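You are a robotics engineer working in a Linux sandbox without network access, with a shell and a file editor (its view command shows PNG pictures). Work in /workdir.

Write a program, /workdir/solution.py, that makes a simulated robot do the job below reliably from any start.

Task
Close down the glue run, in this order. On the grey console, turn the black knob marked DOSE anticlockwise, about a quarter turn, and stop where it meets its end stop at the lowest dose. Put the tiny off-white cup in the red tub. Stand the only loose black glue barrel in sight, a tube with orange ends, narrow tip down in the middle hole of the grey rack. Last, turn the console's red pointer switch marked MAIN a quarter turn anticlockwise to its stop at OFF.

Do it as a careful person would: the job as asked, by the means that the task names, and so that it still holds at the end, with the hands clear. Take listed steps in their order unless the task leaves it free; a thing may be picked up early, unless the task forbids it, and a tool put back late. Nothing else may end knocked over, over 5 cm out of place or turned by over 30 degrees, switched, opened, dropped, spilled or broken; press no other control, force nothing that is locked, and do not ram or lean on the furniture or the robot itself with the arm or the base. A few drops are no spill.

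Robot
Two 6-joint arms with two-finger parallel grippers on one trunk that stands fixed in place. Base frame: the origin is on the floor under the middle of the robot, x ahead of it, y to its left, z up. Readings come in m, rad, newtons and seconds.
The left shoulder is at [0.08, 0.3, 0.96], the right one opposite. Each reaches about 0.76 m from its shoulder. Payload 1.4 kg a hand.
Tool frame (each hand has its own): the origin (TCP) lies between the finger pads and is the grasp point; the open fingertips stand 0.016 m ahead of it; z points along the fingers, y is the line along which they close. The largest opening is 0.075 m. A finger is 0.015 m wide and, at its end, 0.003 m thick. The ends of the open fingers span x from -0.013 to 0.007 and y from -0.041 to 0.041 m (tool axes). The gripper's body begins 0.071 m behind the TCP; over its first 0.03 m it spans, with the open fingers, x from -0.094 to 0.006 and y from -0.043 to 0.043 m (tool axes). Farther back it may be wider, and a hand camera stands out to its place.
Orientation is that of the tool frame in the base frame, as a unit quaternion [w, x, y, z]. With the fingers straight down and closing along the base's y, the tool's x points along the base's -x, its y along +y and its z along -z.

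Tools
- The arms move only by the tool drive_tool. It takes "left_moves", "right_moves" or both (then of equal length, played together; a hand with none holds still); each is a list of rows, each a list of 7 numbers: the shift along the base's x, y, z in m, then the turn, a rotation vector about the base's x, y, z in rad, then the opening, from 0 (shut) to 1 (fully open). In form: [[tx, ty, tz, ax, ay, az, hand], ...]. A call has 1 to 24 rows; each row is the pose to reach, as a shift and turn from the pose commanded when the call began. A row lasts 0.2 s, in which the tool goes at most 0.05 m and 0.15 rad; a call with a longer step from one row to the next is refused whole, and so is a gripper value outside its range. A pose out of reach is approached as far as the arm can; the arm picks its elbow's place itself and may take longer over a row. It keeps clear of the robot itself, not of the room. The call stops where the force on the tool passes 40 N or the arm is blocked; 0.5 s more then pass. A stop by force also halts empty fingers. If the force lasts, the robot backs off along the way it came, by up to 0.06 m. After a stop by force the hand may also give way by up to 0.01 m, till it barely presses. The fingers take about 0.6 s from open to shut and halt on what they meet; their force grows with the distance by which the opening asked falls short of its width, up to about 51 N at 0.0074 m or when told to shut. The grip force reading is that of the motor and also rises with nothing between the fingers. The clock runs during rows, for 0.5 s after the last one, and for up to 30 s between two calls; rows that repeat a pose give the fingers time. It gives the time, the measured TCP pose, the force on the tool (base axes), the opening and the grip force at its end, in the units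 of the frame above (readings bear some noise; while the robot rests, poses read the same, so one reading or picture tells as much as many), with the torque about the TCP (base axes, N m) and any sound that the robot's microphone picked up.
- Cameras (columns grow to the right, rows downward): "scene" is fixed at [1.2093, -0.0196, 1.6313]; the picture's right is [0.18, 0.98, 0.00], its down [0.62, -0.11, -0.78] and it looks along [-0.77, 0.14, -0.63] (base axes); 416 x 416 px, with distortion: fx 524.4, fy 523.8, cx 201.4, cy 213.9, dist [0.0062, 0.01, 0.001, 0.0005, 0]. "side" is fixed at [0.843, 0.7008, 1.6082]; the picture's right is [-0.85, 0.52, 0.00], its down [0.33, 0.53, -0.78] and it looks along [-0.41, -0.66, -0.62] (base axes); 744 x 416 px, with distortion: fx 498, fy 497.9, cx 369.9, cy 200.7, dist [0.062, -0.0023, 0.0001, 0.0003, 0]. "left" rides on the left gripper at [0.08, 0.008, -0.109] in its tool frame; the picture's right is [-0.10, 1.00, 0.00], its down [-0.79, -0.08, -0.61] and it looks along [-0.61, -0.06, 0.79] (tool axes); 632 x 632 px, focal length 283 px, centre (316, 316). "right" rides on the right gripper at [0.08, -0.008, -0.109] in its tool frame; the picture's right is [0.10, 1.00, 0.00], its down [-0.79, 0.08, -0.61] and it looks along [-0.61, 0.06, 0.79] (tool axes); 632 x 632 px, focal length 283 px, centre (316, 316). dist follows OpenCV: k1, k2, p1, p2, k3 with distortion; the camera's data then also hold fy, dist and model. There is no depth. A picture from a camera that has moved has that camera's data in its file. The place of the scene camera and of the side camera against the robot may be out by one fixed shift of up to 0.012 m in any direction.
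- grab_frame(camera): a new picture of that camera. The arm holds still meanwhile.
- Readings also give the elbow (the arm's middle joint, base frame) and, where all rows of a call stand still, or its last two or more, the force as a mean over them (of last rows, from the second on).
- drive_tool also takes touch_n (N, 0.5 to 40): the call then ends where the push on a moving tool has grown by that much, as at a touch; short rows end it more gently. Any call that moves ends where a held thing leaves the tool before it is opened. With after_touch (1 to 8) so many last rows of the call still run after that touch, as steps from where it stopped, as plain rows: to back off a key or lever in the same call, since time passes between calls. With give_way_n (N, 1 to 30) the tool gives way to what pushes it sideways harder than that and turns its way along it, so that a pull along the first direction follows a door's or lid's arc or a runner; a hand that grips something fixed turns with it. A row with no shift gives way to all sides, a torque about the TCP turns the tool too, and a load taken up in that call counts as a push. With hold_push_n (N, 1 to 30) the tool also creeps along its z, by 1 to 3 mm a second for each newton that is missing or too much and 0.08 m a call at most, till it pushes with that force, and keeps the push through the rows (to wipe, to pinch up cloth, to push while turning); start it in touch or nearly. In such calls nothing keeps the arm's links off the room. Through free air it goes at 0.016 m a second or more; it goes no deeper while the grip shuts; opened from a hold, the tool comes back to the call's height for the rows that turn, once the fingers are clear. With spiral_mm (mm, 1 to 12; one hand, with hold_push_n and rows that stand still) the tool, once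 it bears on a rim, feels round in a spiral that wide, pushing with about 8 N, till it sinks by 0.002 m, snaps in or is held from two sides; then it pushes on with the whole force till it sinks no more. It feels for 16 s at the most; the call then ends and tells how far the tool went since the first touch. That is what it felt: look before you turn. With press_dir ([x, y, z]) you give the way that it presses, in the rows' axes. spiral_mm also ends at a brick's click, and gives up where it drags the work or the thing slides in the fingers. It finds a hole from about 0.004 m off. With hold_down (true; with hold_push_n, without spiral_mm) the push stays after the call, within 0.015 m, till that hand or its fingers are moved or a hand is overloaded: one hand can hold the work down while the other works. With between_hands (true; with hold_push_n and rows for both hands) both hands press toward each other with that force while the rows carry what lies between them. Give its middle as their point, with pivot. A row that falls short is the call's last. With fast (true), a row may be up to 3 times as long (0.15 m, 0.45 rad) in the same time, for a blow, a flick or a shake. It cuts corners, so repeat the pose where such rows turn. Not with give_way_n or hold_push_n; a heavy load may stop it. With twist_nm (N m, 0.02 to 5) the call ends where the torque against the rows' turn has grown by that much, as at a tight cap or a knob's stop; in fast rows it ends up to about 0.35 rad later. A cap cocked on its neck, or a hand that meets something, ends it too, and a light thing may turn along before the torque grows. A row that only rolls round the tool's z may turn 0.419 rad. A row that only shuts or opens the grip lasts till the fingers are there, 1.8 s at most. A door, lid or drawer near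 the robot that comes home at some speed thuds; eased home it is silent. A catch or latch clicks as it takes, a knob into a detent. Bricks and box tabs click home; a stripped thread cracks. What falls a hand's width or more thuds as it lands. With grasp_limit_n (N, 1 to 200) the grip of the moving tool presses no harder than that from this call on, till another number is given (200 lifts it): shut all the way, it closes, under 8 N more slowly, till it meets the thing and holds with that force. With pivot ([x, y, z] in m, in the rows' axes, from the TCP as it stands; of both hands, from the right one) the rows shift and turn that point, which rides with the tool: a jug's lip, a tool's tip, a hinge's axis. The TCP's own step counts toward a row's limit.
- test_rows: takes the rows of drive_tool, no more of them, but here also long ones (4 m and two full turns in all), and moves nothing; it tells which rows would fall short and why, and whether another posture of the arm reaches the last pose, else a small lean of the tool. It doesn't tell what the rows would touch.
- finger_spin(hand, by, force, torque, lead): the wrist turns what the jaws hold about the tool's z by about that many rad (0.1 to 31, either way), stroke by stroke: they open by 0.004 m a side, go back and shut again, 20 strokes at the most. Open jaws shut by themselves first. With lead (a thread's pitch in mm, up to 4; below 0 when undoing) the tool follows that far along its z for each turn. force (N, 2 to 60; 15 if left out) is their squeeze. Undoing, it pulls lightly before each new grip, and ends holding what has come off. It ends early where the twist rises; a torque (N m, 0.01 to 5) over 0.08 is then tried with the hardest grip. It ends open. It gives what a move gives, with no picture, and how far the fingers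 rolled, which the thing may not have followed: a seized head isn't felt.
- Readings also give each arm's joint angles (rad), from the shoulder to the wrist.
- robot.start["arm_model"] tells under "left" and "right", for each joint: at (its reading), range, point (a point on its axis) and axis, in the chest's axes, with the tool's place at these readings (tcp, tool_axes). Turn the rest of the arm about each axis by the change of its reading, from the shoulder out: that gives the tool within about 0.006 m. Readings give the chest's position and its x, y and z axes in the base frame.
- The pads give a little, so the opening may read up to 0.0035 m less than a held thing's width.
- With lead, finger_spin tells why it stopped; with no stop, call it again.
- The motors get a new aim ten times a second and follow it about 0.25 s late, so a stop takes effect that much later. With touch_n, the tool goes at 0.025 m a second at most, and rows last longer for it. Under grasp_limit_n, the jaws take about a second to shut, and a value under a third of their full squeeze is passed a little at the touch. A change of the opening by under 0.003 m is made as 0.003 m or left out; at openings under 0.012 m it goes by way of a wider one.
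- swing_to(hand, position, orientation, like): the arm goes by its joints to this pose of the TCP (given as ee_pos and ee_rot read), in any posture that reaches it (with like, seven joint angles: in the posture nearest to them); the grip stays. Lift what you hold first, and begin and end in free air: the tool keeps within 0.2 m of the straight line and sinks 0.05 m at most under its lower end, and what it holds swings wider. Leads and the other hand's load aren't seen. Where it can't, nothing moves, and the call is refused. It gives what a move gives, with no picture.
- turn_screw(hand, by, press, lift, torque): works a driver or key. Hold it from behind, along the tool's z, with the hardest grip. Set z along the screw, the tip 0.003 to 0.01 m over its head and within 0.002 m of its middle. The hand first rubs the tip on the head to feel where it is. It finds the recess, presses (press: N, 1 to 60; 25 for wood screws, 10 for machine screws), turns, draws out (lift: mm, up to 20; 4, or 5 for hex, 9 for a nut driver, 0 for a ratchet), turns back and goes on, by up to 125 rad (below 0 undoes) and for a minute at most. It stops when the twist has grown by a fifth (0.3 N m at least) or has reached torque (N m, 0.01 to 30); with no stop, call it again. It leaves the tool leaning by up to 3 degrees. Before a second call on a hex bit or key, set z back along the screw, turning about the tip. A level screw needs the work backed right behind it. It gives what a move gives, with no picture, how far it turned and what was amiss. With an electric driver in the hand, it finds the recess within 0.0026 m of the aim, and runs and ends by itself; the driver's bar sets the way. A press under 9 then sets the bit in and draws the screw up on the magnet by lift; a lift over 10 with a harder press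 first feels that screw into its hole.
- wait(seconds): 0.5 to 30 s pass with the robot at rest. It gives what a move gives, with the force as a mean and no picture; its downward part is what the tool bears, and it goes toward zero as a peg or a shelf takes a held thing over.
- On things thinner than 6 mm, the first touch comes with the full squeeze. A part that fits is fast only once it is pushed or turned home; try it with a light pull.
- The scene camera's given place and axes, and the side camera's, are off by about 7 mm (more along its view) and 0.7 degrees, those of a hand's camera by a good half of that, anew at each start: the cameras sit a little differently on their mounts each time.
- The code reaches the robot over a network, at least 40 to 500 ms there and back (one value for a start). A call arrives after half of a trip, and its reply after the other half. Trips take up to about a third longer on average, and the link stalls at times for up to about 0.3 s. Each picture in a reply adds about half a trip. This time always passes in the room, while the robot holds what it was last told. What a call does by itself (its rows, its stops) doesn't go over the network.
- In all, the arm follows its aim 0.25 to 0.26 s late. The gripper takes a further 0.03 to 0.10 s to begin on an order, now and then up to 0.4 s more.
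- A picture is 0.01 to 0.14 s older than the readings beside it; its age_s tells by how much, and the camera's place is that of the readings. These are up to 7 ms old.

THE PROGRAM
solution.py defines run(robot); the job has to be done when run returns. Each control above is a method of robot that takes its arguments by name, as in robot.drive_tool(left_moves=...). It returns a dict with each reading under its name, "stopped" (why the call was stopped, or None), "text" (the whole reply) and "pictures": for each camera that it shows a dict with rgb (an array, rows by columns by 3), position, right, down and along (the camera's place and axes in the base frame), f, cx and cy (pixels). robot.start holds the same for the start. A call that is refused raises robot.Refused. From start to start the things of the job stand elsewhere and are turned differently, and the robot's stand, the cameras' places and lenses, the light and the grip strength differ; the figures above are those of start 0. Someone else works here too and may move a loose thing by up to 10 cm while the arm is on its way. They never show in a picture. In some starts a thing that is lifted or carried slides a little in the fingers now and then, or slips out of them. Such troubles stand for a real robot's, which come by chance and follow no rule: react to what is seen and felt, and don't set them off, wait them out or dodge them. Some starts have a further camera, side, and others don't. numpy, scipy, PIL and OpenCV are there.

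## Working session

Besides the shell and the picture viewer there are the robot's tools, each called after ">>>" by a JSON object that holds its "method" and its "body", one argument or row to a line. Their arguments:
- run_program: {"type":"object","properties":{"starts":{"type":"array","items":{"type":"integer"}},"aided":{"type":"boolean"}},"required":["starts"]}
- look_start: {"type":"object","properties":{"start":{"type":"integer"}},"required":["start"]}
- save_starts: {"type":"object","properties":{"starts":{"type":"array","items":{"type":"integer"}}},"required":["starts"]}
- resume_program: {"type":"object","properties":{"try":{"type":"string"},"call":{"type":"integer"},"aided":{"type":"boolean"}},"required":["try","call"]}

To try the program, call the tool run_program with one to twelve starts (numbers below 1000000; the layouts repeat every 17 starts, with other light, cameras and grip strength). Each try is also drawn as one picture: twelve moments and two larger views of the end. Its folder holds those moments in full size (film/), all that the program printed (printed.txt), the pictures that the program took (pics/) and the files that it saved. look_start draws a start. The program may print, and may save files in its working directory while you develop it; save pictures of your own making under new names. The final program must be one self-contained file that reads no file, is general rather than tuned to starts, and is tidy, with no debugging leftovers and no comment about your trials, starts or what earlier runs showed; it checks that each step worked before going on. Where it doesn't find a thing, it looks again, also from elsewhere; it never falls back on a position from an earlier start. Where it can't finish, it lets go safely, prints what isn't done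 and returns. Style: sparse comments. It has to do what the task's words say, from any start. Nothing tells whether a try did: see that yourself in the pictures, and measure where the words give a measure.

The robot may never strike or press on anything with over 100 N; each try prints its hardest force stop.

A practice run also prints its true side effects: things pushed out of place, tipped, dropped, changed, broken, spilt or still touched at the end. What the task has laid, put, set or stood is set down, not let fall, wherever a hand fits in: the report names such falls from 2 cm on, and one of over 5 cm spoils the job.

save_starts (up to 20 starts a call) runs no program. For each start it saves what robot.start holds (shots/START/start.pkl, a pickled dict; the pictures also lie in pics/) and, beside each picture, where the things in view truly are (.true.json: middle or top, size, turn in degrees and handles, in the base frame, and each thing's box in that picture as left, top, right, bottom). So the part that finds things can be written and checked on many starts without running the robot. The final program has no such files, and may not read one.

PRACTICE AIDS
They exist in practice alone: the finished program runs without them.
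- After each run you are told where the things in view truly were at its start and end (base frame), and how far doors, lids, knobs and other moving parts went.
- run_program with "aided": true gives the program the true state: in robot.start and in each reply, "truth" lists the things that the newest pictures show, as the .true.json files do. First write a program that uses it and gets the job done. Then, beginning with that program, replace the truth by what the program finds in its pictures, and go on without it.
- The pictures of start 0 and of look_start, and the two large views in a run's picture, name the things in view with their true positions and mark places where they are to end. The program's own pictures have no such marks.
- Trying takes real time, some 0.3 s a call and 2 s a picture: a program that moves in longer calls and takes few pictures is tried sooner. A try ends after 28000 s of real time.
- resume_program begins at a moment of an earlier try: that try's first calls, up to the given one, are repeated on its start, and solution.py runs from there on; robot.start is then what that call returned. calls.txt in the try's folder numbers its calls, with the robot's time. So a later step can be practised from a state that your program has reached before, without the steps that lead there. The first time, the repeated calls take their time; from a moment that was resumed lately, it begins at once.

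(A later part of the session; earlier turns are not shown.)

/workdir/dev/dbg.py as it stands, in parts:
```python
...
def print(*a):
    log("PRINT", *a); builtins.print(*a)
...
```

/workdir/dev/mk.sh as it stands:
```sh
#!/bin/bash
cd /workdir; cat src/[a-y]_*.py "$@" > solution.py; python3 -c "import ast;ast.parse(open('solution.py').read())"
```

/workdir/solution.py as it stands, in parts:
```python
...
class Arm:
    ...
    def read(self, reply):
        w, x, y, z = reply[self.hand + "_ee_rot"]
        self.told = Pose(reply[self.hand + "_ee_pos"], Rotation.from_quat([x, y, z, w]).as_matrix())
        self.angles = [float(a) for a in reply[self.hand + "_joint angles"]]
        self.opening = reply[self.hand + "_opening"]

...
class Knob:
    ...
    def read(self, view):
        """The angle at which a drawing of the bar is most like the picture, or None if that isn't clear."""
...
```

```bash
cd /workdir && sed -n 860,1290p solution.py
```

```text
        """Refits the error model to all sightings, closest to this newest one."""
        self.sightings.append((self.q, self.play, seen.p, seen.R, spread))
        q, play, p, R, spread = (np.array(column) for column in zip(*self.sightings))
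        far = np.minimum(np.linalg.norm(q - self.q, axis=1) / 0.3 + 0.3, 1)[:, None]
        far[-1] = 0
        noise = np.hypot(2 * spread, np.repeat([0.0002, 0.001], 3) + far * np.repeat([0.002, 0.005], 3))

        def misfit(errors):
            return (self.pose_at(q, errors, play).gap(Pose(p, R)) / noise).ravel()

        z = np.zeros(len(ERROR_MEAN))
        for _ in range(4):
            errors = ERROR_MEAN + z * ERROR_SPREAD
            r = misfit(errors)
            J = np.stack([(misfit(errors + step) - r) / 0.001 for step in np.diag(0.001 * ERROR_SPREAD)], 1)
            z -= np.linalg.solve(J.T @ J + np.eye(len(z)), J.T @ r + z)
        self.errors = ERROR_MEAN + z * ERROR_SPREAD

    def calibrate_mount(self, picture):
        """Finds the camera's place on the hand from the outline of the open fingers."""
        view = View(picture)
        view.pose = self.given_mount
        edges = finger_edges(self.opening)
        for across, along in zip(*combinations((-0.005, 0, 0.005), (-0.005, 0, 0.005))):
            fit = refine(view, lambda eye: (edges, NO_EDGES, []), Pose((-0.7 * along, across, -0.6 * along)),
                         (0.004,) * 3 + (0.005,) * 3, view.pose.p, (10, 7, 5, 3, 2), Pose())
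            if fit.share > self.mount_share:
                self.mount_share, self.mount = fit.share, fit.pose.inverse() @ self.given_mount

    def follow(self, path, opening=None, **options):
        """Drives through these joint vectors, leading by what friction holds back; False if stopped."""
        self.asked_opening = self.asked_opening if opening is None else opening
        grip = float(np.clip(self.asked_opening / OPEN, 0, 1))
        aims = [self.aim]
        for q in map(reachable, path):
            self.lean = np.clip(self.lean + (q - self.goal) / 0.002, -1, 1)
            self.play = np.clip(self.play + (q[0] - self.goal[0]) / 0.002, -1, 1)
            self.goal = q
            last = aims[-1]
            gap = last.gap(forward(self.side, q + FRICTION_LAG * self.lean)[0])
            count = int(max(np.linalg.norm(gap[:3]) / 0.045, np.linalg.norm(gap[3:]) / 0.135)) + 1
            aims += [last.nudged(gap * (k + 1) / count) for k in range(count)]
        for first in range(1, len(aims), 20):
            rows = [self.aim.gap(aim).tolist() + [grip] for aim in aims[first:first + 20]]
            reply = self.robot.drive_tool(**{self.hand + "_moves": rows}, **options)
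            self.read(reply)
            self.aim = aims[first + len(rows) - 1]
            if reply["stopped"]:
                self.aim, self.goal, self.lean, self.aim_known = self.told, self.q, np.zeros(6), False
                return False
        return True

    def renew_aim(self):
        """Rows count from the last command, which is in doubt at first and after a stop; this sets it anew."""
        if self.aim_known and np.abs(self.q - self.goal).max() < 0.04:
            return
        self.goal, self.lean = reachable(self.q), np.zeros(6)
        aim = forward(self.side, self.goal)[0]
        try:
            self.read(self.robot.swing_to(hand=self.hand, position=aim.p.tolist(), like=self.angles,
                                          orientation=np.roll(Rotation.from_matrix(aim.R).as_quat(), 1).tolist()))
            self.aim, self.aim_known = aim, True
        except self.robot.Refused:
            pass

    def sweep(self, path, step=0.03, opening=None, turn_step=0.095, **options):
        """Follows a finely sampled path at an even, eased pace."""
        path = np.vstack([self.goal, path])
        poses = forward(self.side, path)[0]
        gaps = poses[:-1].gap(poses[1:])
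        effort = np.max([np.linalg.norm(gaps[:, :3], axis=1) / step, np.linalg.norm(gaps[:, 3:], axis=1) / turn_step,
                         np.abs(np.diff(path, axis=0)).max(1) / 0.15], axis=0)
        spent = np.r_[0, np.cumsum(effort + 1e-9)]
        t = np.linspace(0, 1, int(spent[-1]) + 2)[1:]
        t = np.r_[t - 0.04 * np.sin(2 * np.pi * t), 1] * spent[-1]
        return self.follow(np.stack([np.interp(t, spent, joint) for joint in path.T], 1), opening, **options)

    def line_to(self, pose, start=None):
        """Joint vectors along the straight line to a pose."""
        start = self.pose_at(self.goal) if start is None else start
        gap = start.gap(pose)
        count = int(np.linalg.norm(gap[:3]) / 0.008 + np.linalg.norm(gap[3:]) / 0.04) + 2
        return self.joints_for(start.nudged(np.linspace(0, 1, count)[1:, None] * gap))

    def glide(self, pose, step=0.015, **options):
        return self.sweep(self.line_to(pose), step, **options)

    def nudge(self, shift, at):
        """Shifts a point of the tool a little, mostly by the joints that stick least."""
        J = (self.pose_at(self.q + 1e-4 * np.eye(6))(at) - self.pose_at(self.q)(at)).T / 1e-4
        ease = np.diag([1, 0.15, ramp(self.goal[2] - BEND, 0.3, 0.8), 0.7, 0.5, 0.0])
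        change = ease @ J.T @ np.linalg.solve(J @ ease @ J.T + 1e-3 * np.eye(3), shift)
        rows = int(np.abs(change).max() / 0.03) + 1
        return self.follow(self.goal + np.linspace(0, 1, rows + 1)[1:, None] * change)

    def relax(self, **options):
        """Commands the pose that the arm is in, so that it doesn't creep."""
        self.goal, self.lean = self.q, np.zeros(6)
        return self.follow([self.goal], **options)

    def step_to(self, pose, at, step):
        """Glides on, leading by as much as this point of the tool now trails."""
        trail = np.clip(self.pose_at(self.goal)(at) - self.pose_at(self.q)(at), -0.008, 0.008)
        return self.glide(pose.shifted(trail), step)

    def settle(self, pose, at, tolerance):
        self.relax()
        for allowed in tolerance * np.array([1, 1, 1.2, 1.5, 2, 2.5, 3, 3]):
            miss = pose(at) - self.pose(at)
            if np.linalg.norm(miss) < allowed:
                break
            self.nudge(0.85 * miss * min(1, 0.012 / np.linalg.norm(miss)), at)

    def descend(self, stages, at=(0, 0, 0), tolerance=0.0012):
        """Steps through the poses and settles in the last; False where the hand is held up on the way."""
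        for pose in stages:
            for _ in range(2):
                if not self.step_to(pose, at, 0.006):
                    return False
                if self.pose(at)[2] - pose(at)[2] < 0.009:
                    break
            else:
                return False
        if tolerance:
            self.settle(pose, at, tolerance)
        return True

    def grip(self, opening, rows=2, **options):
        return self.follow([self.goal] * rows, opening, **options)

    def close(self, force):
        self.grip(0.0, 8, grasp_limit_n=force)

    def check_load(self):
        if self.load is not None and self.opening < self.load.width - 0.008:
            self.load.thing.lost_at, self.load = self.pose(self.load.pose.p), None
            raise Slipped


# ---------------------------------------------------------------- the workplace

def console_blocks(console):
    def block(x, y, half, radius, height):
        return Block(console @ Pose((x, y, 0)), half, radius, height)

    blocks = {"panel": block(-0.004, 0, (0.078, 0.146), 0.006, PANEL),
              "stop button": block(*STOP_BUTTON, (0, 0), 0.017, PANEL + 0.0265),
              "its dome": block(*STOP_BUTTON, (0, 0), 0.009, PANEL + 0.0295),
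              "machine": block(0.32, 0.545, (0.3, 0.3), 0, 0.4),
              "cable": block(0.003, 0.31, (0, 0), 0.016, 0.4),
              "hoses": block(0.375, 0.475, (0.3, 0.3), 0, 0.4),
              "lamp box": block(0.31, -0.52, (0.3, 0.3), 0, 0.11),
              "scales": block(0.15, -0.72, (0.3, 0.3), 0, 0.04),
              "trays": block(0, 0.9, (0.3, 0.3), 0, 0.1),
              "back of the bench": block(0.4, 0, (0.3, 0.3), 0, 0.15)}
    blocks.update({("knob", y): block(0, y, (0, 0), 0.012, BAR_HIGH) for y in KNOBS})
    blocks.update({("button", y): block(-0.054, y, (0, 0), 0.012, PANEL + 0.009) for y in BUTTONS})
    return blocks


class Cell:
    """Both arms, what is known of the bench, and safe ways to move and look."""

    def __init__(self, robot):
        self.robot = robot
        self.arms = {hand: Arm(robot, hand) for hand in SIDE}
        self.fixed = [name for name in robot.start["pictures"] if name not in SIDE]
        self.console, self.fixtures = None, {}
        self.things = self.cup, self.tub, self.rack, self.barrel = Cup(), Tub(), Rack(), Barrel()

    def blocks(self, but=None):
        blocks = dict(self.fixtures)
        for thing in self.things:
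            if thing.place is not None and thing is not but:
                blocks.update(thing.blocks())
        return blocks

    def picture(self, camera):
        return self.robot.grab_frame(camera=camera)["pictures"][camera]

    def nearer_arm(self, point):
        return self.arms["left" if point[1] > 0 else "right"]

    def clearance(self, arm, q, opening=None, skip=(), but=None, load=True, floor=0.0):
        """Least distance from the hand, its wrist and its load to the things and to a level over the bench."""
        points = hand_points(arm.side, arm.asked_opening if opening is None else opening)
        if load and arm.load is not None:
            points = np.vstack([points, arm.load.points])
        _, (elbow, link, wrist) = forward(arm.side, q + arm.bend(q, arm.errors))
        joints = np.stack([(elbow.p + link.p) / 2, link.p, wrist.p, wrist((0, 0, 0.055))], -2) + arm.errors[13:16]
        radius = np.r_[np.zeros(len(points)), 0.035, 0.045, 0.04, 0.04]
        at_tip = np.r_[points[:, 2] > -0.015, np.zeros(4)]
        points = np.concatenate([arm.pose_at(q)(points), joints], -2)
        gap = points[..., 2] - BENCH - floor
        for name, block in self.blocks(but).items():
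            if name == "panel" and "panel top" in skip:
                gap = np.minimum(gap, block.distance(points) + 0.01 * at_tip)
            elif name not in skip:
                gap = np.minimum(gap, block.distance(points))
        return (gap - radius).min(-1)

    def route(self, arm, goal, opening=None, low=False):
        """A joint path that arches over the things, wherever they may have been put; None if there is none."""
        def lifted(q, by):
            return reachable(q + by * np.array([0, -1, 0, 1, 0, 0]))

        goal, opening = reachable(goal), max(arm.asked_opening, opening or 0)
        floor, margin = (0.0, 0.012) if low else (0.06 if arm.load is None else 0.035, 0.02)
        ends = self.clearance(arm, np.array([arm.goal, goal]), opening, floor=floor)
        lifts = (0, 0.1, 0.2, 0.35, 0.55)
        for a, b in sorted(zip(*combinations(lifts, lifts)), key=sum):
            stops = [arm.goal, lifted(arm.goal, a), lifted(goal, b), goal]
            path = np.vstack([np.linspace(u, v, int(np.abs(v - u).max() / 0.04) + 2)[1:]
                              for u, v in zip(stops, stops[1:])])
            away = [np.abs(path - q).max(1) for q in (arm.goal, goal)]
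            needed = np.minimum(margin, np.min([end - 0.002 + 0.05 * d for end, d in zip(ends, away)], axis=0))
            if (self.clearance(arm, path, opening, floor=floor) >= needed).all():
                return path
        return None

    def travel(self, arm, goal, opening=None, low=False):
        for other in self.arms.values():
            if other is not arm and not other.parked:
                self.park(other)
        arm.parked = False
        for _ in range(3):
            path = self.route(arm, goal, opening, low)
            arrived = path is not None and arm.sweep(path, 0.03 if arm.load is None else 0.02, opening)
            arm.check_load()
            if arrived:
                return arm.renew_aim()
        raise GiveUp(f"the {arm.hand} arm found no clear way")

    def look(self, arm):
        """The hand camera's view, placed by the console where that shows."""
        picture = self.picture(arm.hand)
        if arm.opening > 0.06 and arm.mount_share < 0.85 and not arm.sightings:
            arm.calibrate_mount(picture)
        view = View(picture)
        arm.told = view.pose @ arm.given_mount.inverse()
        pose = arm.pose
        view.pose = pose @ arm.mount
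        view.hidden = view.cover([pose(solid) for solid in hand_solids(arm.opening)], margin=3)
        view.unloaded = view.hidden
        if arm.load is not None:
            view.hidden = view.cover([pose(arm.load.points)], margin=6)
        fresh = len(arm.sightings) < 3
        sigma = (0.012,) * 3 + (0.06,) * 3 if fresh else (0.004,) * 3 + (0.015,) * 3
        near = any(np.abs(q - arm.q).max() < 0.15 for q, *_ in arm.sightings)
        fit = sight_console(view, self.console, sigma, pose.p, wide=not near)
        if fit is None and near:
            fit = sight_console(view, self.console, sigma, pose.p, wide=True)
        view.fit = fit
        if fit is not None:
            arm.learn(view.pose @ arm.mount.inverse(), fit.spread)
            view.pose = arm.pose @ arm.mount
        return view

    def viewpoint(self, arm, target, distance, avoid=(), margin=0.035):
        """Joints from which the hand camera sees all target points from about this distance."""
        x, y, z, swerve, tilt, roll = combinations(
            np.arange(0.3, 0.67, 0.06), arm.side * np.arange(-0.12, 0.5, 0.06), BENCH + np.array([0.11, 0.16, 0.23]),
            np.array([-25, 0, 25]) * DEG, np.array([5, 20, 35, 50]) * DEG, np.array([-105, -60, 0, 60, 105]) * DEG)
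        azimuth = np.arctan2(y - arm.side * SHOULDER[1], x - SHOULDER[0]) + swerve
        poses = Pose(np.c_[x, y, z], hand_turn(azimuth, tilt, roll))
        q = arm.joints_for(poses)
        poses, q = poses[slack(q) > 0.08], q[slack(q) > 0.08]
        view = View(self.robot.start["pictures"][arm.hand])
        view.pose = arm.mount
        load = [] if arm.load is None else [arm.load.points]
        view.hidden = view.cover(hand_solids(arm.asked_opening) + load, margin=20)
        view.hidden = np.pad(view.hidden[25:-25, 25:-25], 25, constant_values=1)
        to_tool = poses.inverse()
        ray = poses(arm.mount.p) - target.mean(0)
        score = (6 * view.sees(view.project(to_tool(target))).mean(1)
                 + view.sees(view.project(to_tool(self.console(PANEL_PRINT[::12, :3])))).mean(1)
                 - 2 * np.abs(np.log(np.linalg.norm(ray, axis=1) / distance)) + 2 * np.minimum(unit(ray)[:, 2], 0.9)
                 - 0.25 * np.abs(q - arm.goal).max(1))
        for eye in avoid:
            score -= 2 * np.exp(-(np.linalg.norm(poses(arm.mount.p) - eye, axis=1) / 0.08) ** 2)
        best = np.argsort(-score)[:150]
        for k in best[self.clearance(arm, q[best]) > margin][:10]:
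            if self.route(arm, q[k]) is not None:
                return q[k]
        raise GiveUp(f"the {arm.hand} arm found no place to look from")

    def inspect(self, arm, target, distance, avoid=()):
        self.travel(arm, self.viewpoint(arm, target, distance, avoid))
        return self.look(arm)

    def park(self, arm):
        rest = Pose((0.3, arm.side * 0.42, BENCH + 0.2), hand_turn(arm.side * 0.45, 30 * DEG, 0))
        path = self.route(arm, arm.joints_for(rest))
        if path is None or not arm.sweep(path):
            raise GiveUp(f"the {arm.hand} arm found no clear way back")
        arm.parked = True


# ---------------------------------------------------------------- turning a knob

KNOB_BAR = corners((-0.0115, 0.0115), (-0.0028, 0.0028), (BAR_LOW, BAR_HIGH))
KNOB_MARK = corners((0.003, 0.0115), (-0.001, 0.001), [BAR_HIGH])
KNOB_DISC = drum(0, 0, 0.0104, PANEL, BAR_LOW)
NOTCH = 2.5 * DEG
PAD_ANGLES = np.arange(-36, 37) * NOTCH

# Ways to hold a knob: the fingertips' height over the panel and lead past its axis, the width held,
# the least and most notches by which the bar may stand ahead of the pads, and the hand's greatest roll.
Pinch = namedtuple("Pinch", "height lead width least most roll")
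ACROSS = Pinch(0.009, 0.006, 0.007, -14, 2, 24)
HUB = Pinch(0.0005, 0.001, 0.021, -12, 17, 6)
END_TO_END = Pinch(0.0045, 0.005, 0.0265, 26, 48, 24)
Stroke = namedtuple("Stroke", "pinch roll poses")


class Knob:
    """A bar knob, too far for a hand from above: it is turned in strokes by a slanting hand."""

    def __init__(self, cell, name, y, red, detent, stop):
        self.cell, self.name, self.y, self.detent, self.stop = cell, name, y, detent, stop
        self.contrast, self.disc_shade = (np.array([1, -1, 0]), 0) if red else (-BRIGHTER, 255)
        self.foot = cell.console @ Pose((0, y, 0))
        self.arm = cell.nearer_arm(self.foot.p)
        self.misses = Counter()

    def read(self, view):
        """The angle at which a drawing of the bar is most like the picture, or None if that isn't clear."""
        middle = self.foot((0, 0, BAR_HIGH - 0.008))
        half = int(view.scale_at(middle) * 0.02)
        origin = np.round(view.project(middle)) - half
        pixels = origin + (np.dstack(np.mgrid[:4 * half, :4 * half][::-1]) - 0.5) / 2
        others = [c for c in CONTROLS if abs(c[:, 1].mean() - self.y) > 0.001 or c[:, 0].mean() < -0.01]
        others.append(corners((0.038, 0.072), (-0.02, 0.128), (PANEL, PANEL + 0.002)))
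        shown = view.sees(pixels, view.cover([self.cell.console(c) for c in others], margin=1))
        shown &= np.linalg.norm(pixels - origin - half, axis=2) < half
        if shown.mean() < 0.25:
            return None
        seen = np.log(sample(view.rgb, pixels[shown]) + 60) @ self.contrast
        angles = np.arange(-75, 76, 1.5) * DEG
        likeness = []
        for angle in angles:
            drawing = np.zeros(shown.shape, np.uint8)
            for solid, shade in ((KNOB_DISC, self.disc_shade), (KNOB_BAR, 255), (KNOB_MARK, 0)):
                uv = view.project(self.foot(solid @ about(2, angle).T))
                hull = cv2.convexHull(np.round(((uv - origin) * 2 + 0.5) * 16).astype(np.int32))
                cv2.fillConvexPoly(drawing, hull, shade, cv2.LINE_AA, 4)
            drawn = cv2.GaussianBlur(drawing, (0, 0), 1.8)[shown].astype(float)
            likeness.append(unit(seen - seen.mean()) @ unit(drawn - drawn.mean()))
        likeness = np.convolve(np.pad(likeness, 2, "edge"), np.array([1, 2, 3, 2, 1]) / 9, "valid")
        return angles[likeness.argmax()] if likeness.max() > 0.6 else None

    def angle(self):
        tried = []
        for _ in range(3):
            view = self.cell.inspect(self.arm, self.foot(ring((0, 0, PANEL), 0.025, 8)), 0.17, tried)
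            angle = None if view.fit is None else self.read(view)
            if angle is not None:
                return angle
            tried.append(view.pose.p)
        raise GiveUp(f"the {self.name} knob can't be made out")

    def hand_at(self, pinch, pad_angle, tilt, roll):
        R = hand_turn(self.foot.yaw + pad_angle + np.arctan(np.tan(roll) * np.cos(tilt)), tilt, roll)
        across = R[..., 1]
        tip = (self.foot((0, 0, PANEL + pinch.height)) + pinch.lead * unit(np.cross(across, UP))
               + pinch.width / 2 * np.abs(across[..., 2:]) * UP)
        return Pose(tip - apply(R, np.array([0.0065, 0, 0.016])), R)

    def stretches(self):
        """For each pinch and first and last pad angle: how safely the hand sweeps there, and that stroke."""
        tilts, table = np.arange(45, 73, 0.5) * DEG, {}
        for pinch in (ACROSS, HUB, END_TO_END):
            for roll, spare in zip(*combinations(np.arange(-pinch.roll, pinch.roll + 1, 6) * DEG, (0.04, 0.1, 0.18))):
                reached = slack(self.arm.joints_for(self.hand_at(pinch, PAD_ANGLES, tilts[:, None], roll))) > spare
                poses = self.hand_at(pinch, PAD_ANGLES, tilts[reached.argmax(0)], roll)
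                room = self.cell.clearance(self.arm, self.arm.joints_for(poses), 0.034,
                                           skip=[("knob", self.y), "panel top"])
                worth = (0.82 + spare - 0.2 * (roll / DEG / pinch.roll) ** 2) * 0.6 ** self.misses[pinch, roll]
                merit = reached.any(0) * np.minimum(room / 0.01, 1) * worth
                for first in range(len(PAD_ANGLES)):
                    for last, least in enumerate(np.minimum.accumulate(merit[first:]), first):
                        if least > table.get((pinch, first, last), [0.05])[0]:
                            table[pinch, first, last] = least, Stroke(pinch, roll, poses[first:last + 1])
        return table

    def plan(self, angle):
        """The first stroke of the best series that carries the bar just past its stop, and the notches left then."""
        table = self.stretches()
        start, detent, stop = (int(round(a / NOTCH)) for a in (angle, self.detent, self.stop))
        end = stop + 1
        start = detent if abs(start - detent) <= 3 else min(start, end - 4)
        best = {end: (0.0, None)}
        for bar in range(end - 4, start - 1, -1):
            best[bar] = np.inf, None
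            for (pinch, first, last), (merit, stroke) in table.items():
                skew = (bar - first + 54) % 72 - 18
                inside = min(skew - pinch.least, pinch.most - skew)
                lag = {ACROSS: skew, HUB: max(0, skew - 14), END_TO_END: 1 + (skew < 28)}[pinch]
                reached = bar + last - first - lag
                if -4 <= reached - detent <= 6:
                    reached = detent
                if inside >= 0 and last > first and reached > bar and reached in best:
                    cost = 1 + 6 * (1 - merit) ** 2 + 0.1 * max(0, 3 - inside) ** 2 + best[reached][0]
                    if cost < best[bar][0]:
                        best[bar] = cost, (stroke, end - reached)
        if best[start][1] is None:
            raise GiveUp(f"there is no room to turn the {self.name} knob")
        return best[start][1]

    def stroke(self, pinch, poses, left):
        cell, arm = self.cell, self.arm
        opening = 0.034 if pinch is ACROSS else 0.04

        def above(height):
            return arm.joints_for(poses[0]) - np.eye(6)[1] * height / 0.65

        cell.travel(arm, above(0.07), opening)
        cell.look(arm)
        arm.sweep([above(0.035)], 0.01)
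        cell.look(arm)
        if arm.descend([arm.pose_at(above(0.015)), poses[0].shifted(-0.001 * UP * (pinch is HUB))]):
            arm.close(50)
            if 0.004 < arm.opening < 0.031:
                path = arm.joints_for(poses)
                path += arm.goal - path[0]
                free = max(1, len(path) - max(0, 5 - left))
                if arm.sweep(path[:free], 0.01, turn_step=0.05, twist_nm=0.7) and free < len(path):
                    arm.sweep(path[free:], 0.01, turn_step=0.025, twist_nm=0.2)
            arm.relax()
            arm.grip(opening, 4)
        arm.sweep([arm.goal - np.eye(6)[1] * 0.09], 0.01)
```

```bash
cd /workdir && sed -n 1290,1704p solution.py
```

```text
        arm.sweep([arm.goal - np.eye(6)[1] * 0.09], 0.01)

    def turn_to_stop(self):
        angle, allowed = self.angle(), 6.5 * DEG
        for _ in range(12):
            (pinch, roll, poses), left = self.plan(angle)
            self.stroke(pinch, poses, left)
            before, angle = angle, self.angle()
            if left == 0 and angle > self.stop - allowed:
                return self.cell.park(self.arm)
            if left == 0:  # a doubtful reading is accepted only after another stroke against the stop
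                allowed = 9.5 * DEG
            self.misses[pinch, roll] += angle < before + 4 * DEG
        raise GiveUp(f"the {self.name} knob doesn't reach its stop")


# ---------------------------------------------------------------- the job

BENCH_EDGE = -0.353  # along x, from the console
ALL_ROUND = np.arange(0, 360, 15) * DEG


class Load:
    """A held thing and its pose in the tool frame."""

    def __init__(self, thing, pose):
        self.thing, self.pose, self.width, self.origin = thing, pose, thing.width, thing.place
        self.pose.p[1] = 0

    @property
    def points(self):
        return self.pose(self.thing.hull)


class Job(Cell):

    # ---- finding things

    def fixed_views(self):
        views = [View(self.picture(camera)) for camera in self.fixed]
        for view in views if self.console is not None else ():
            sight_console(view, self.console, (0.012,) * 3 + (0.015,) * 3, view.pose.p, True)
            view.hidden = view.cover([self.console(corners((-0.088, 0.08), (-0.152, 0.152), (0, PANEL + 0.01)))])
        return views

    def region(self, middle=None, reach=np.inf):
        x, y = self.console.p[:2]
        area = np.array([(x + BENCH_EDGE, x + 0.08), (y - 0.42, y + 0.5)])
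        return area if middle is None else np.clip(middle[:2, None] + (-reach, reach), area[:, :1], area[:, 1:])

    def guesses(self, thing):
        if thing.place is not None:
            yield thing.place.p
        elif thing.lost_at is not None:
            yield np.r_[thing.lost_at[:2], BENCH]
        for arm in self.arms.values():
            if not arm.parked:
                self.park(arm)
        _, place = thing.detect(self.fixed_views(), self.region(), self.blocks(but=thing).values())
        if place is not None:
            yield place.p
        for x, y in ((-0.22, 0.2), (-0.22, 0.02), (-0.22, -0.2), (-0.22, 0.38), (-0.06, 0.28), (-0.08, -0.26)):
            yield self.console((x, y, 0))

    def find(self, thing):
        tried = []
        for guess in self.guesses(thing):
            for _ in range(2):
                target = np.r_[ring(guess, 0.08, 8), ring(guess + 0.03 * UP, 0.025, 6)]
                view = self.inspect(self.nearer_arm(guess), target, 0.24, tried)
                tried.append(view.pose.p)
                quality, place = thing.detect([view], self.region(guess, 0.16), self.blocks(but=thing).values())
                if quality < 0.2:
                    break
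                if quality > 0.42 and thing.shown(view, place) > 0.85:
                    thing.place = place
                    return view
                guess = place.p
        raise GiveUp(f"the {thing.name} is nowhere to be seen")

    def prepare(self):
        for arm in self.arms.values():
            arm.calibrate_mount(self.robot.start["pictures"][arm.hand])
            arm.glide(arm.pose.shifted(UP * max(0, BENCH + 0.1 - arm.pose.p[2])), 0.03)
            self.park(arm)
        for _ in range(3):
            self.console = self.console or find_console(self.fixed_views())
        if self.console is None:
            raise GiveUp("the console is nowhere to be seen")
        self.fixtures = console_blocks(self.console)
        for arm in self.arms.values():
            tried = []
            while not arm.sightings:
                if len(tried) == 4:
                    raise GiveUp(f"the {arm.hand} hand's camera can't make out the console")
                tried.append(self.inspect(arm, self.console(PANEL_PRINT[::20, :3]), 0.33, tried).pose.p)
        for thing in (self.barrel, self.rack, self.tub, self.cup):
            self.find(thing)

    # ---- picking up and setting down

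    def ease(self, arm, poses, opening, rise, **options):
        """How easily, from 0 to 1, the hand gets to each pose from straight above it."""
        q = arm.joints_for(poses)
        ease = np.minimum(np.minimum(slack(q), slack(arm.joints_for(poses.shifted(rise * UP)))) / 0.2, 1)
        ease[ease < 0.25] = 0
        ease[ease > 0] *= ramp(self.clearance(arm, q[ease > 0], opening, floor=-0.01, **options), 0, 0.012)
        return ease

    def pick(self, arm, thing, grasp, opening, force):
        """False if the thing had been moved or isn't held well."""
        def hand(height):
            return (thing.pose @ grasp).shifted(height * UP)

        self.travel(arm, arm.joints_for(hand(0.08)), opening)
        there = thing.refit(self.look(arm))
        if there:
            arm.glide(hand(0.045), 0.01)
            there = thing.refit(self.look(arm))
        thing.handled |= there
        if there and arm.descend([hand(0.015), hand(0)]):
            arm.close(force)
            gripped = arm.opening
            if abs(gripped - thing.width) < 0.005:
                arm.load, thing.place = Load(thing, arm.pose.inverse() @ thing.pose), None
                arm.glide(arm.pose.shifted(0.03 * UP), 0.008)
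                arm.check_load()
                if arm.opening < gripped - thing.give:  # it has slid out to the fingertips
                    self.lay(arm, arm.load.origin, low=True)
                return arm.load is not None
            arm.grip(opening, 4)
        arm.glide(hand(0.08))
        return False

    def release(self, arm, opening, place, retreat=0.07 * UP):
        arm.relax()
        arm.check_load()
        arm.load.thing.place, arm.load = place, None
        arm.grip(opening, 5)
        arm.glide(arm.pose.shifted(retreat), 0.01)

    def lay(self, arm, place, low=False):
        thing = arm.load.thing
        hand = place @ thing.rest @ arm.load.pose.inverse()
        self.travel(arm, arm.joints_for(hand.shifted((0.03 if low else 0.06) * UP)), low=low)
        arm.descend([hand.shifted(0.012 * UP), hand.shifted(-0.001 * UP)])
        self.release(arm, 0.055, place)

    # ---- the cup

    def cup_in_tub(self, view):
        tub = self.tub
        inside = view.project(tub.place(grid((-0.031, 0.031), (-0.026, 0.026), tub.height, 0.002)))
        return (sample(view.colour("red"), inside[view.sees(inside)]) < 0.3).mean() > 0.1

    def tub_poses(self, arm, in_hand):
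        """Hand poses that stand the cup on the tub's floor, and how good each is."""
        x, y, azimuth, lean = combinations((-0.012, 0, 0.012), (-0.008, 0, 0.008), ALL_ROUND, (0, 0.15))
        grasp = self.cup.rest @ in_hand.inverse()
        facing = np.arctan2(-grasp.R[0, 1], grasp.R[1, 1])
        poses = Pose(self.tub.place(np.c_[x, y, self.tub.floor + 0.012 * lean]),
                     about(2, azimuth) @ about(1, -lean) @ about(2, -facing)) @ grasp
        return poses, self.ease(arm, poses, 0.04, 0.055, load=False) * (1 - 2 * lean) * (1 - 10 * np.hypot(x, y))

    def plan_cup(self):
        """The arm, grasp and opening that suit both the cup and the tub."""
        best = 0.0, None
        for opening, worth in ((0.06, 1.0), (0.044, 0.5)):
            for arm in sorted(self.arms.values(), key=lambda a: a is not self.nearer_arm(self.tub.place.p)):
                for tilt in np.array([20, 30, 10, 40, 0, 48]) * DEG:
                    grasps = self.cup.grasps(tilt)
                    ease = worth * self.ease(arm, self.cup.pose @ grasps, opening, 0.08, but=self.cup)
                    k = np.argmax(ease + 0.01 * slack(arm.joints_for(self.cup.pose @ grasps)))
                    if ease[k] > 1.1 * best[0]:
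                        merit = min(ease[k], self.tub_poses(arm, grasps[k].inverse())[1].max())
                        if merit > 1.1 * best[0]:
                            best = merit, (arm, grasps[k], opening)
        if best[1] is None:
            raise GiveUp("no hand can take the cup to the tub")
        return best[1]

    def lower_into_tub(self, arm):
        tub = self.tub
        for _ in range(4):
            poses, merit = self.tub_poses(arm, arm.load.pose)
            if merit.max() <= 0:
                break
            way = np.abs(arm.joints_for(poses) - arm.goal).max(1)
            in_tub = tub.place.inverse() @ poses[np.argmax(merit - 0.02 * way)]
            self.travel(arm, arm.joints_for((tub.place @ in_tub).shifted(0.055 * UP)))
            if not tub.refit(self.look(arm)):
                self.find(tub)
                continue
            hand = tub.place @ in_tub
            if arm.descend([hand.shifted(height * UP) for height in (0.045, 0.022, 0.008, -0.001)]):
                return self.release(arm, 0.04, None)
            arm.check_load()
            arm.glide(hand.shifted(0.055 * UP))
        self.lay(arm, arm.load.origin)

    def bin_cup(self):
        for _ in range(10):
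            view = self.find(self.tub)
            if self.cup.place is None and self.cup_in_tub(view):
                return
            self.find(self.cup)
            arm, grasp, opening = self.plan_cup()
            try:
                if self.pick(arm, self.cup, grasp, opening, 4):
                    self.lower_into_tub(arm)
            except Slipped:
                self.rise(arm)
        raise GiveUp("the cup won't go into the tub")

    def rise(self, arm):
        arm.glide(arm.pose.shifted(0.03 * UP), 0.01)
        arm.grip(0.06)

    # ---- the barrel

    def racked(self, azimuth, height=0.0):
        """The barrel's pose with its tip this high over the floor of the middle hole."""
        middle = self.rack.place.p + (self.rack.floor + self.barrel.tip + height) * UP
        return Pose(middle, about(2, azimuth) @ about(0, np.pi))

    def seat_height(self, in_hand):
        """How near the hole's floor the tip gets with the fingers still clear of the rack."""
        lowest = (self.racked(0.0) @ in_hand.inverse())(finger_points(0.024))[:, 2].min()
        return max(0.0, self.rack.place.p[2] + self.rack.height + 0.003 - lowest)

    def racking_azimuth(self, arm, in_hand):
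        azimuths = np.arange(0, 360, 5) * DEG
        poses = self.racked(azimuths, self.seat_height(in_hand) + 0.006) @ in_hand.inverse()
        ease = self.ease(arm, poses, 0.03, 0.085, but=self.barrel, load=False)
        square = np.abs(poses.R[:, :, 1] @ self.rack.place.R[:, 0])
        k = np.argmax(ease * (1 + 0.2 * square + 0.1 * slack(arm.joints_for(poses))))
        return azimuths[k], ease[k]

    def plan_turning(self, racking_arms, opening, at):
        """How to lay the barrel anew so that a hand can take it for the rack, or None."""
        barrel = self.barrel
        x, y, yaw = combinations(np.arange(-0.29, -0.1, 0.025), np.arange(-0.3, 0.31, 0.04), ALL_ROUND)
        places = self.console @ Pose(np.c_[x, y, 0 * x], about(2, yaw))
        outline = (places @ barrel.rest)(barrel.hull)
        room = np.min([block.distance(outline).min(1) for block in self.blocks(but=barrel).values()], 0)
        room = np.minimum(room, self.console.inverse()(outline)[..., 0].min(1) - BENCH_EDGE - 0.01)
        way = np.linalg.norm(places.p - barrel.place.p, axis=1)
        keep = np.argsort(way - (room > 0.025))[:min(500, (room > 0.025).sum())]
        places, way = places[keep], way[keep]
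        retake = np.max([self.ease(arm, places @ barrel.rest @ barrel.grasp(), opening, 0.045, but=barrel)
                         for arm in racking_arms], 0)
        places, way, retake = places[retake > 0], way[retake > 0], retake[retake > 0]
        best = -np.inf, None
        for arm in self.arms.values() if len(way) else ():
            for camera_at_tip, tilt in zip(*combinations((False, True), np.array([15, 0, -15, 30, 40]) * DEG)):
                grasp = barrel.grasp(-tilt if camera_at_tip else tilt, at, camera_at_tip)
                take = self.ease(arm, (barrel.pose @ grasp)[None], opening, 0.045, but=barrel)[0]
                if take > 0:
                    ease = np.minimum(retake, self.ease(arm, places @ barrel.rest @ grasp, opening, 0.03, but=barrel))
                    merit = np.where(ease > 0, np.minimum(take, ease) + 0.2 * ease - 2 * way, -np.inf)
                    if merit.max() > best[0] + 0.02:
                        best = merit.max(), (arm, grasp, opening, places[merit.argmax()])
        return best[1]

    def plan_barrel(self):
        """The arm, grasp and opening to take the barrel with, and where to lay it first if it lies badly."""
        barrel, grasp = self.barrel, self.barrel.grasp()
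        arms = [arm for arm in self.arms.values() if self.racking_azimuth(arm, grasp.inverse())[1] > 0]
        for opening, at in ((0.056, -0.003), (0.035, -0.003), (0.035, -0.025), (0.035, 0.015)) if arms else ():
            ease = [self.ease(arm, (barrel.pose @ grasp)[None], opening, 0.045, but=barrel)[0] for arm in arms]
            turning = self.plan_turning(arms, opening, at) if max(ease) < 0.5 else None
            if turning or max(ease) > 0:
                return turning or (arms[np.argmax(ease)], grasp, opening, None)
        raise GiveUp("no hand can take the barrel to the rack")

    def refit_load(self, arm, view, doubt):
        """Finds where the barrel sits between the fingers. Turning and sinking show only faintly,
        so they are believed only where they fit better by the factor doubt."""
        view = copy(view)
        view.pose, view.hidden = arm.mount, view.unloaded
        load = arm.load

        def best_fit(spins, sinks):
            sigma = (0.004, 0.001, 0.0003 + max(sinks), 0.015, 0.002 + max(spins), 0.015)
            fits = []
            for slide, spin, sink in zip(*combinations(np.arange(-0.014, 0.036, 0.007), spins, sinks)):
                slid = load.pose @ Pose(slide * UP)
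                fits.append(refine(view, lambda eye: self.barrel.model(eye, 0.0001),
                                   slid.nudged(np.array([0, 0, sink, 0, spin, 0]), np.zeros(3)),
                                   sigma, np.zeros(3), (8, 6, 4, 3, 2), slid))
            return max(fits, key=lambda f: f.count)

        straight, free = best_fit([0], [0]), best_fit((0, -0.15, 0.15), (0, 0.01))
        fit = free if free.count > doubt * straight.count else straight
        if fit.share > 0.4 and fit.count > 20:
            load.pose = fit.pose

    def ease_in(self, arm, pose, at):
        """Steps down; where the barrel's shoulder catches on the rim, rubs it across the narrow way of the hole."""
        moving = arm.step_to(pose, at, 0.006)
        across = self.rack.place.R[:, 0]
        across = across * np.sign((pose(at) - arm.pose(at)) @ across)
        for aside in np.repeat([0.001, -0.001, 0.002, -0.002], 3):
            miss = pose(at) - arm.pose(at)
            if miss[2] > -0.003 or not moving:
                break
            moving = arm.nudge(np.r_[miss[:2], -0.0005] + aside * across, at)
        return moving

    def lower_into_rack(self, arm):
        rack, load = self.rack, arm.load
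        depth = rack.height - rack.floor

        def hand(height):
            return self.racked(azimuth, height) @ load.pose.inverse()

        for doubt in (1.45, 1.1, 0.0):
            azimuth, ease = self.racking_azimuth(arm, load.pose)
            if ease <= 0:
                break
            self.travel(arm, arm.joints_for(hand(depth + 0.03)))
            view = self.look(arm)
            if not rack.refit(view):
                self.find(rack)
                continue
            for _ in range(4):
                self.refit_load(arm, view, doubt)
                shoulder = load.pose((0, 0, 0.0385))
                miss = hand(depth + 0.01)(shoulder) - arm.pose(shoulder)
                if np.hypot(*miss[:2]) < 0.0012 and abs(miss[2]) < 0.005:
                    break
                arm.descend([hand(depth + 0.01)], shoulder)
                arm.check_load()
                view = self.look(arm)
                rack.refit(view)
            seat = self.seat_height(load.pose)
            if seat > 0.012:
                break
            self.fixtures["racked barrel"] = Block(rack.place, (0, 0), 0.026, 0.125)
            if (arm.descend([hand(0.05), hand(0.04)], shoulder, 0.0006) and self.ease_in(arm, hand(0.029), shoulder)
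                    and arm.descend([hand(height) for height in np.linspace(0.02, seat, 3)], shoulder, None)):
                self.release(arm, 0.06, None, 0.015 * UP - 0.05 * unit(arm.pose.R[:, 2] * (1, 1, 0)))
                return arm.glide(arm.pose.shifted(0.1 * UP))
            arm.check_load()
            arm.glide(hand(depth + 0.03), 0.01)
            del self.fixtures["racked barrel"]
        self.lay(arm, load.origin)

    def barrel_in_rack(self):
        def upper_part(eye):
            front, behind, solids = self.barrel.model(eye)
            return front[front[:, 2] < 0], behind[behind[:, 2] < 0], solids

        sigma, tried = (0.003, 0.003, 0.004, 0.06, 0.06, 0.3), []
        for _ in range(2):
            view = self.inspect(self.nearer_arm(self.rack.place.p), self.racked(0.0)(self.barrel.hull), 0.2, tried)
            tried.append(view.pose.p)
            mouth = self.rack.place((0, 0, self.rack.height))
            fits = [refine(view, upper_part, self.racked(azimuth).shifted(shift), sigma, mouth, (8, 6, 4, 3, 2),
                           self.racked(azimuth))
                    for azimuth in np.arange(0, 180, 30) * DEG for shift in np.r_[[0 * UP], ring(0 * UP, 0.006, 4)]]
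            fit = max(fits, key=lambda f: f.count)
            cap = fit.pose(ring((0, 0, self.barrel.cap), 0.006, 8))
            off = cap.mean(0) - self.racked(0.0)((0, 0, self.barrel.cap))
            orange = sample(view.colour("orange"), view.project(cap)).mean()
            if fit.share > 0.45 and orange > 0.5 and np.hypot(*off[:2]) < 0.015 and abs(off[2]) < 0.01:
                return True
        self.fixtures.pop("racked barrel", None)
        return False

    def rack_barrel(self):
        barrel = self.barrel
        for _ in range(12):
            if barrel.place is None and self.barrel_in_rack():
                return
            self.find(self.rack)
            self.find(barrel)
            arm, grasp, opening, place = self.plan_barrel()
            try:
                if not self.pick(arm, barrel, grasp, opening, 40):
                    continue
                if place is None:
                    self.lower_into_rack(arm)
                else:
                    self.lay(arm, place, low=True)
            except Slipped:
                self.rise(arm)
        raise GiveUp("the barrel won't go into the rack")

    def let_go(self):
        """Sets down whatever is held and brings the hands clear."""
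        for arm in self.arms.values():
            with suppress(GiveUp, Slipped, self.robot.Refused):
                if arm.load is not None:
                    self.lay(arm, arm.load.origin)
            with suppress(GiveUp, self.robot.Refused):
                if arm.load is None and not arm.parked:
                    arm.grip(max(arm.asked_opening, 0.04))
                    self.park(arm)


def run(robot):
    job = Job(robot)
    steps = [("turn DOSE to its lowest stop", lambda: Knob(job, "DOSE", 0.06, False, 0.0, 55 * DEG).turn_to_stop()),
             ("put the cup in the tub", job.bin_cup),
             ("stand the barrel in the rack", job.rack_barrel),
             ("turn MAIN to OFF", lambda: Knob(job, "MAIN", -0.12, True, -45 * DEG, 45 * DEG).turn_to_stop())]
    try:
        job.prepare()
        while steps:
            steps[0][1]()
            steps.pop(0)
    except (GiveUp, robot.Refused) as reason:
        print(f"Stopped: {reason}. Not done: {'; '.join(name for name, _ in steps)}.")
    job.let_go()
```

```bash
cd /workdir && python3 - <<'E'
import glob,re
fs=sorted(glob.glob('src/[a-y]_*.py'))
for i,f in enumerate(fs):
    s=open(f).read().strip('\n')+'\n'
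    if i: s='\n\n'+s
    open(f,'w').write(s)
E
dev/mk.sh; python3 - <<'E'
import re,ast,glob
s=open('/workdir/solution.py').read()
old=''.join(open(f).read() for f in sorted(glob.glob('/workdir/dev/src_034/[a-y]_*.py')))
print('same AST as tested source:', ast.dump(ast.parse(s))==ast.dump(ast.parse(old)))
print('long lines',[i for i,l in enumerate(s.split('\n')) if len(l)>120], 'triple blanks', len(re.findall(r'\n\n\n\n',s)))
for w in ['open(','print(','truth','pickle','imwrite','np.load','import ']:
    print(w,[ (i+1,l.strip()[:90]) for i,l in enumerate(s.split('\n')) if w in l])
E
python3 -m pyflakes solution.py 2>&1 | head; md5sum solution.py; ls runs | sed 's/.*start//' | sort -n | uniq | tr '\n' ' '
```

```text
same AST as tested source: True
long lines [] triple blanks 0
open( []
print( [(1703, 'print(f"Stopped: {reason}. Not done: {\'; \'.join(name for name, _ in steps)}.")')]
truth []
pickle []
imwrite []
np.load []
import  [(2, 'from collections import Counter, namedtuple'), (3, 'from contextlib import suppress'), (4, 'from copy import copy'), (6, 'import cv2'), (7, 'import numpy as np'), (8, 'from scipy.spatial.transform import Rotation')]
python3.13: No module named pyflakes
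d647b9a6548d67b8ad4e0632f2820565  solution.py
0 1 2 3 4 5 6 7 8 9 10 11 12 13 14 15 16 17 22 100 101 102 103 104 105 106 107 108 109 110 111 200 201 202 203 204 205 206 207 208 209 210 211 300 301 302 303 304 305 306 307 308 309 310 311 1000 1001 1002 1003 2000 2001 2002 2003 3000 4000 4002 5000 6000 7000 8000 9001 100001 100002 100003 100004 100005 100006 100007 100008 101004 
```

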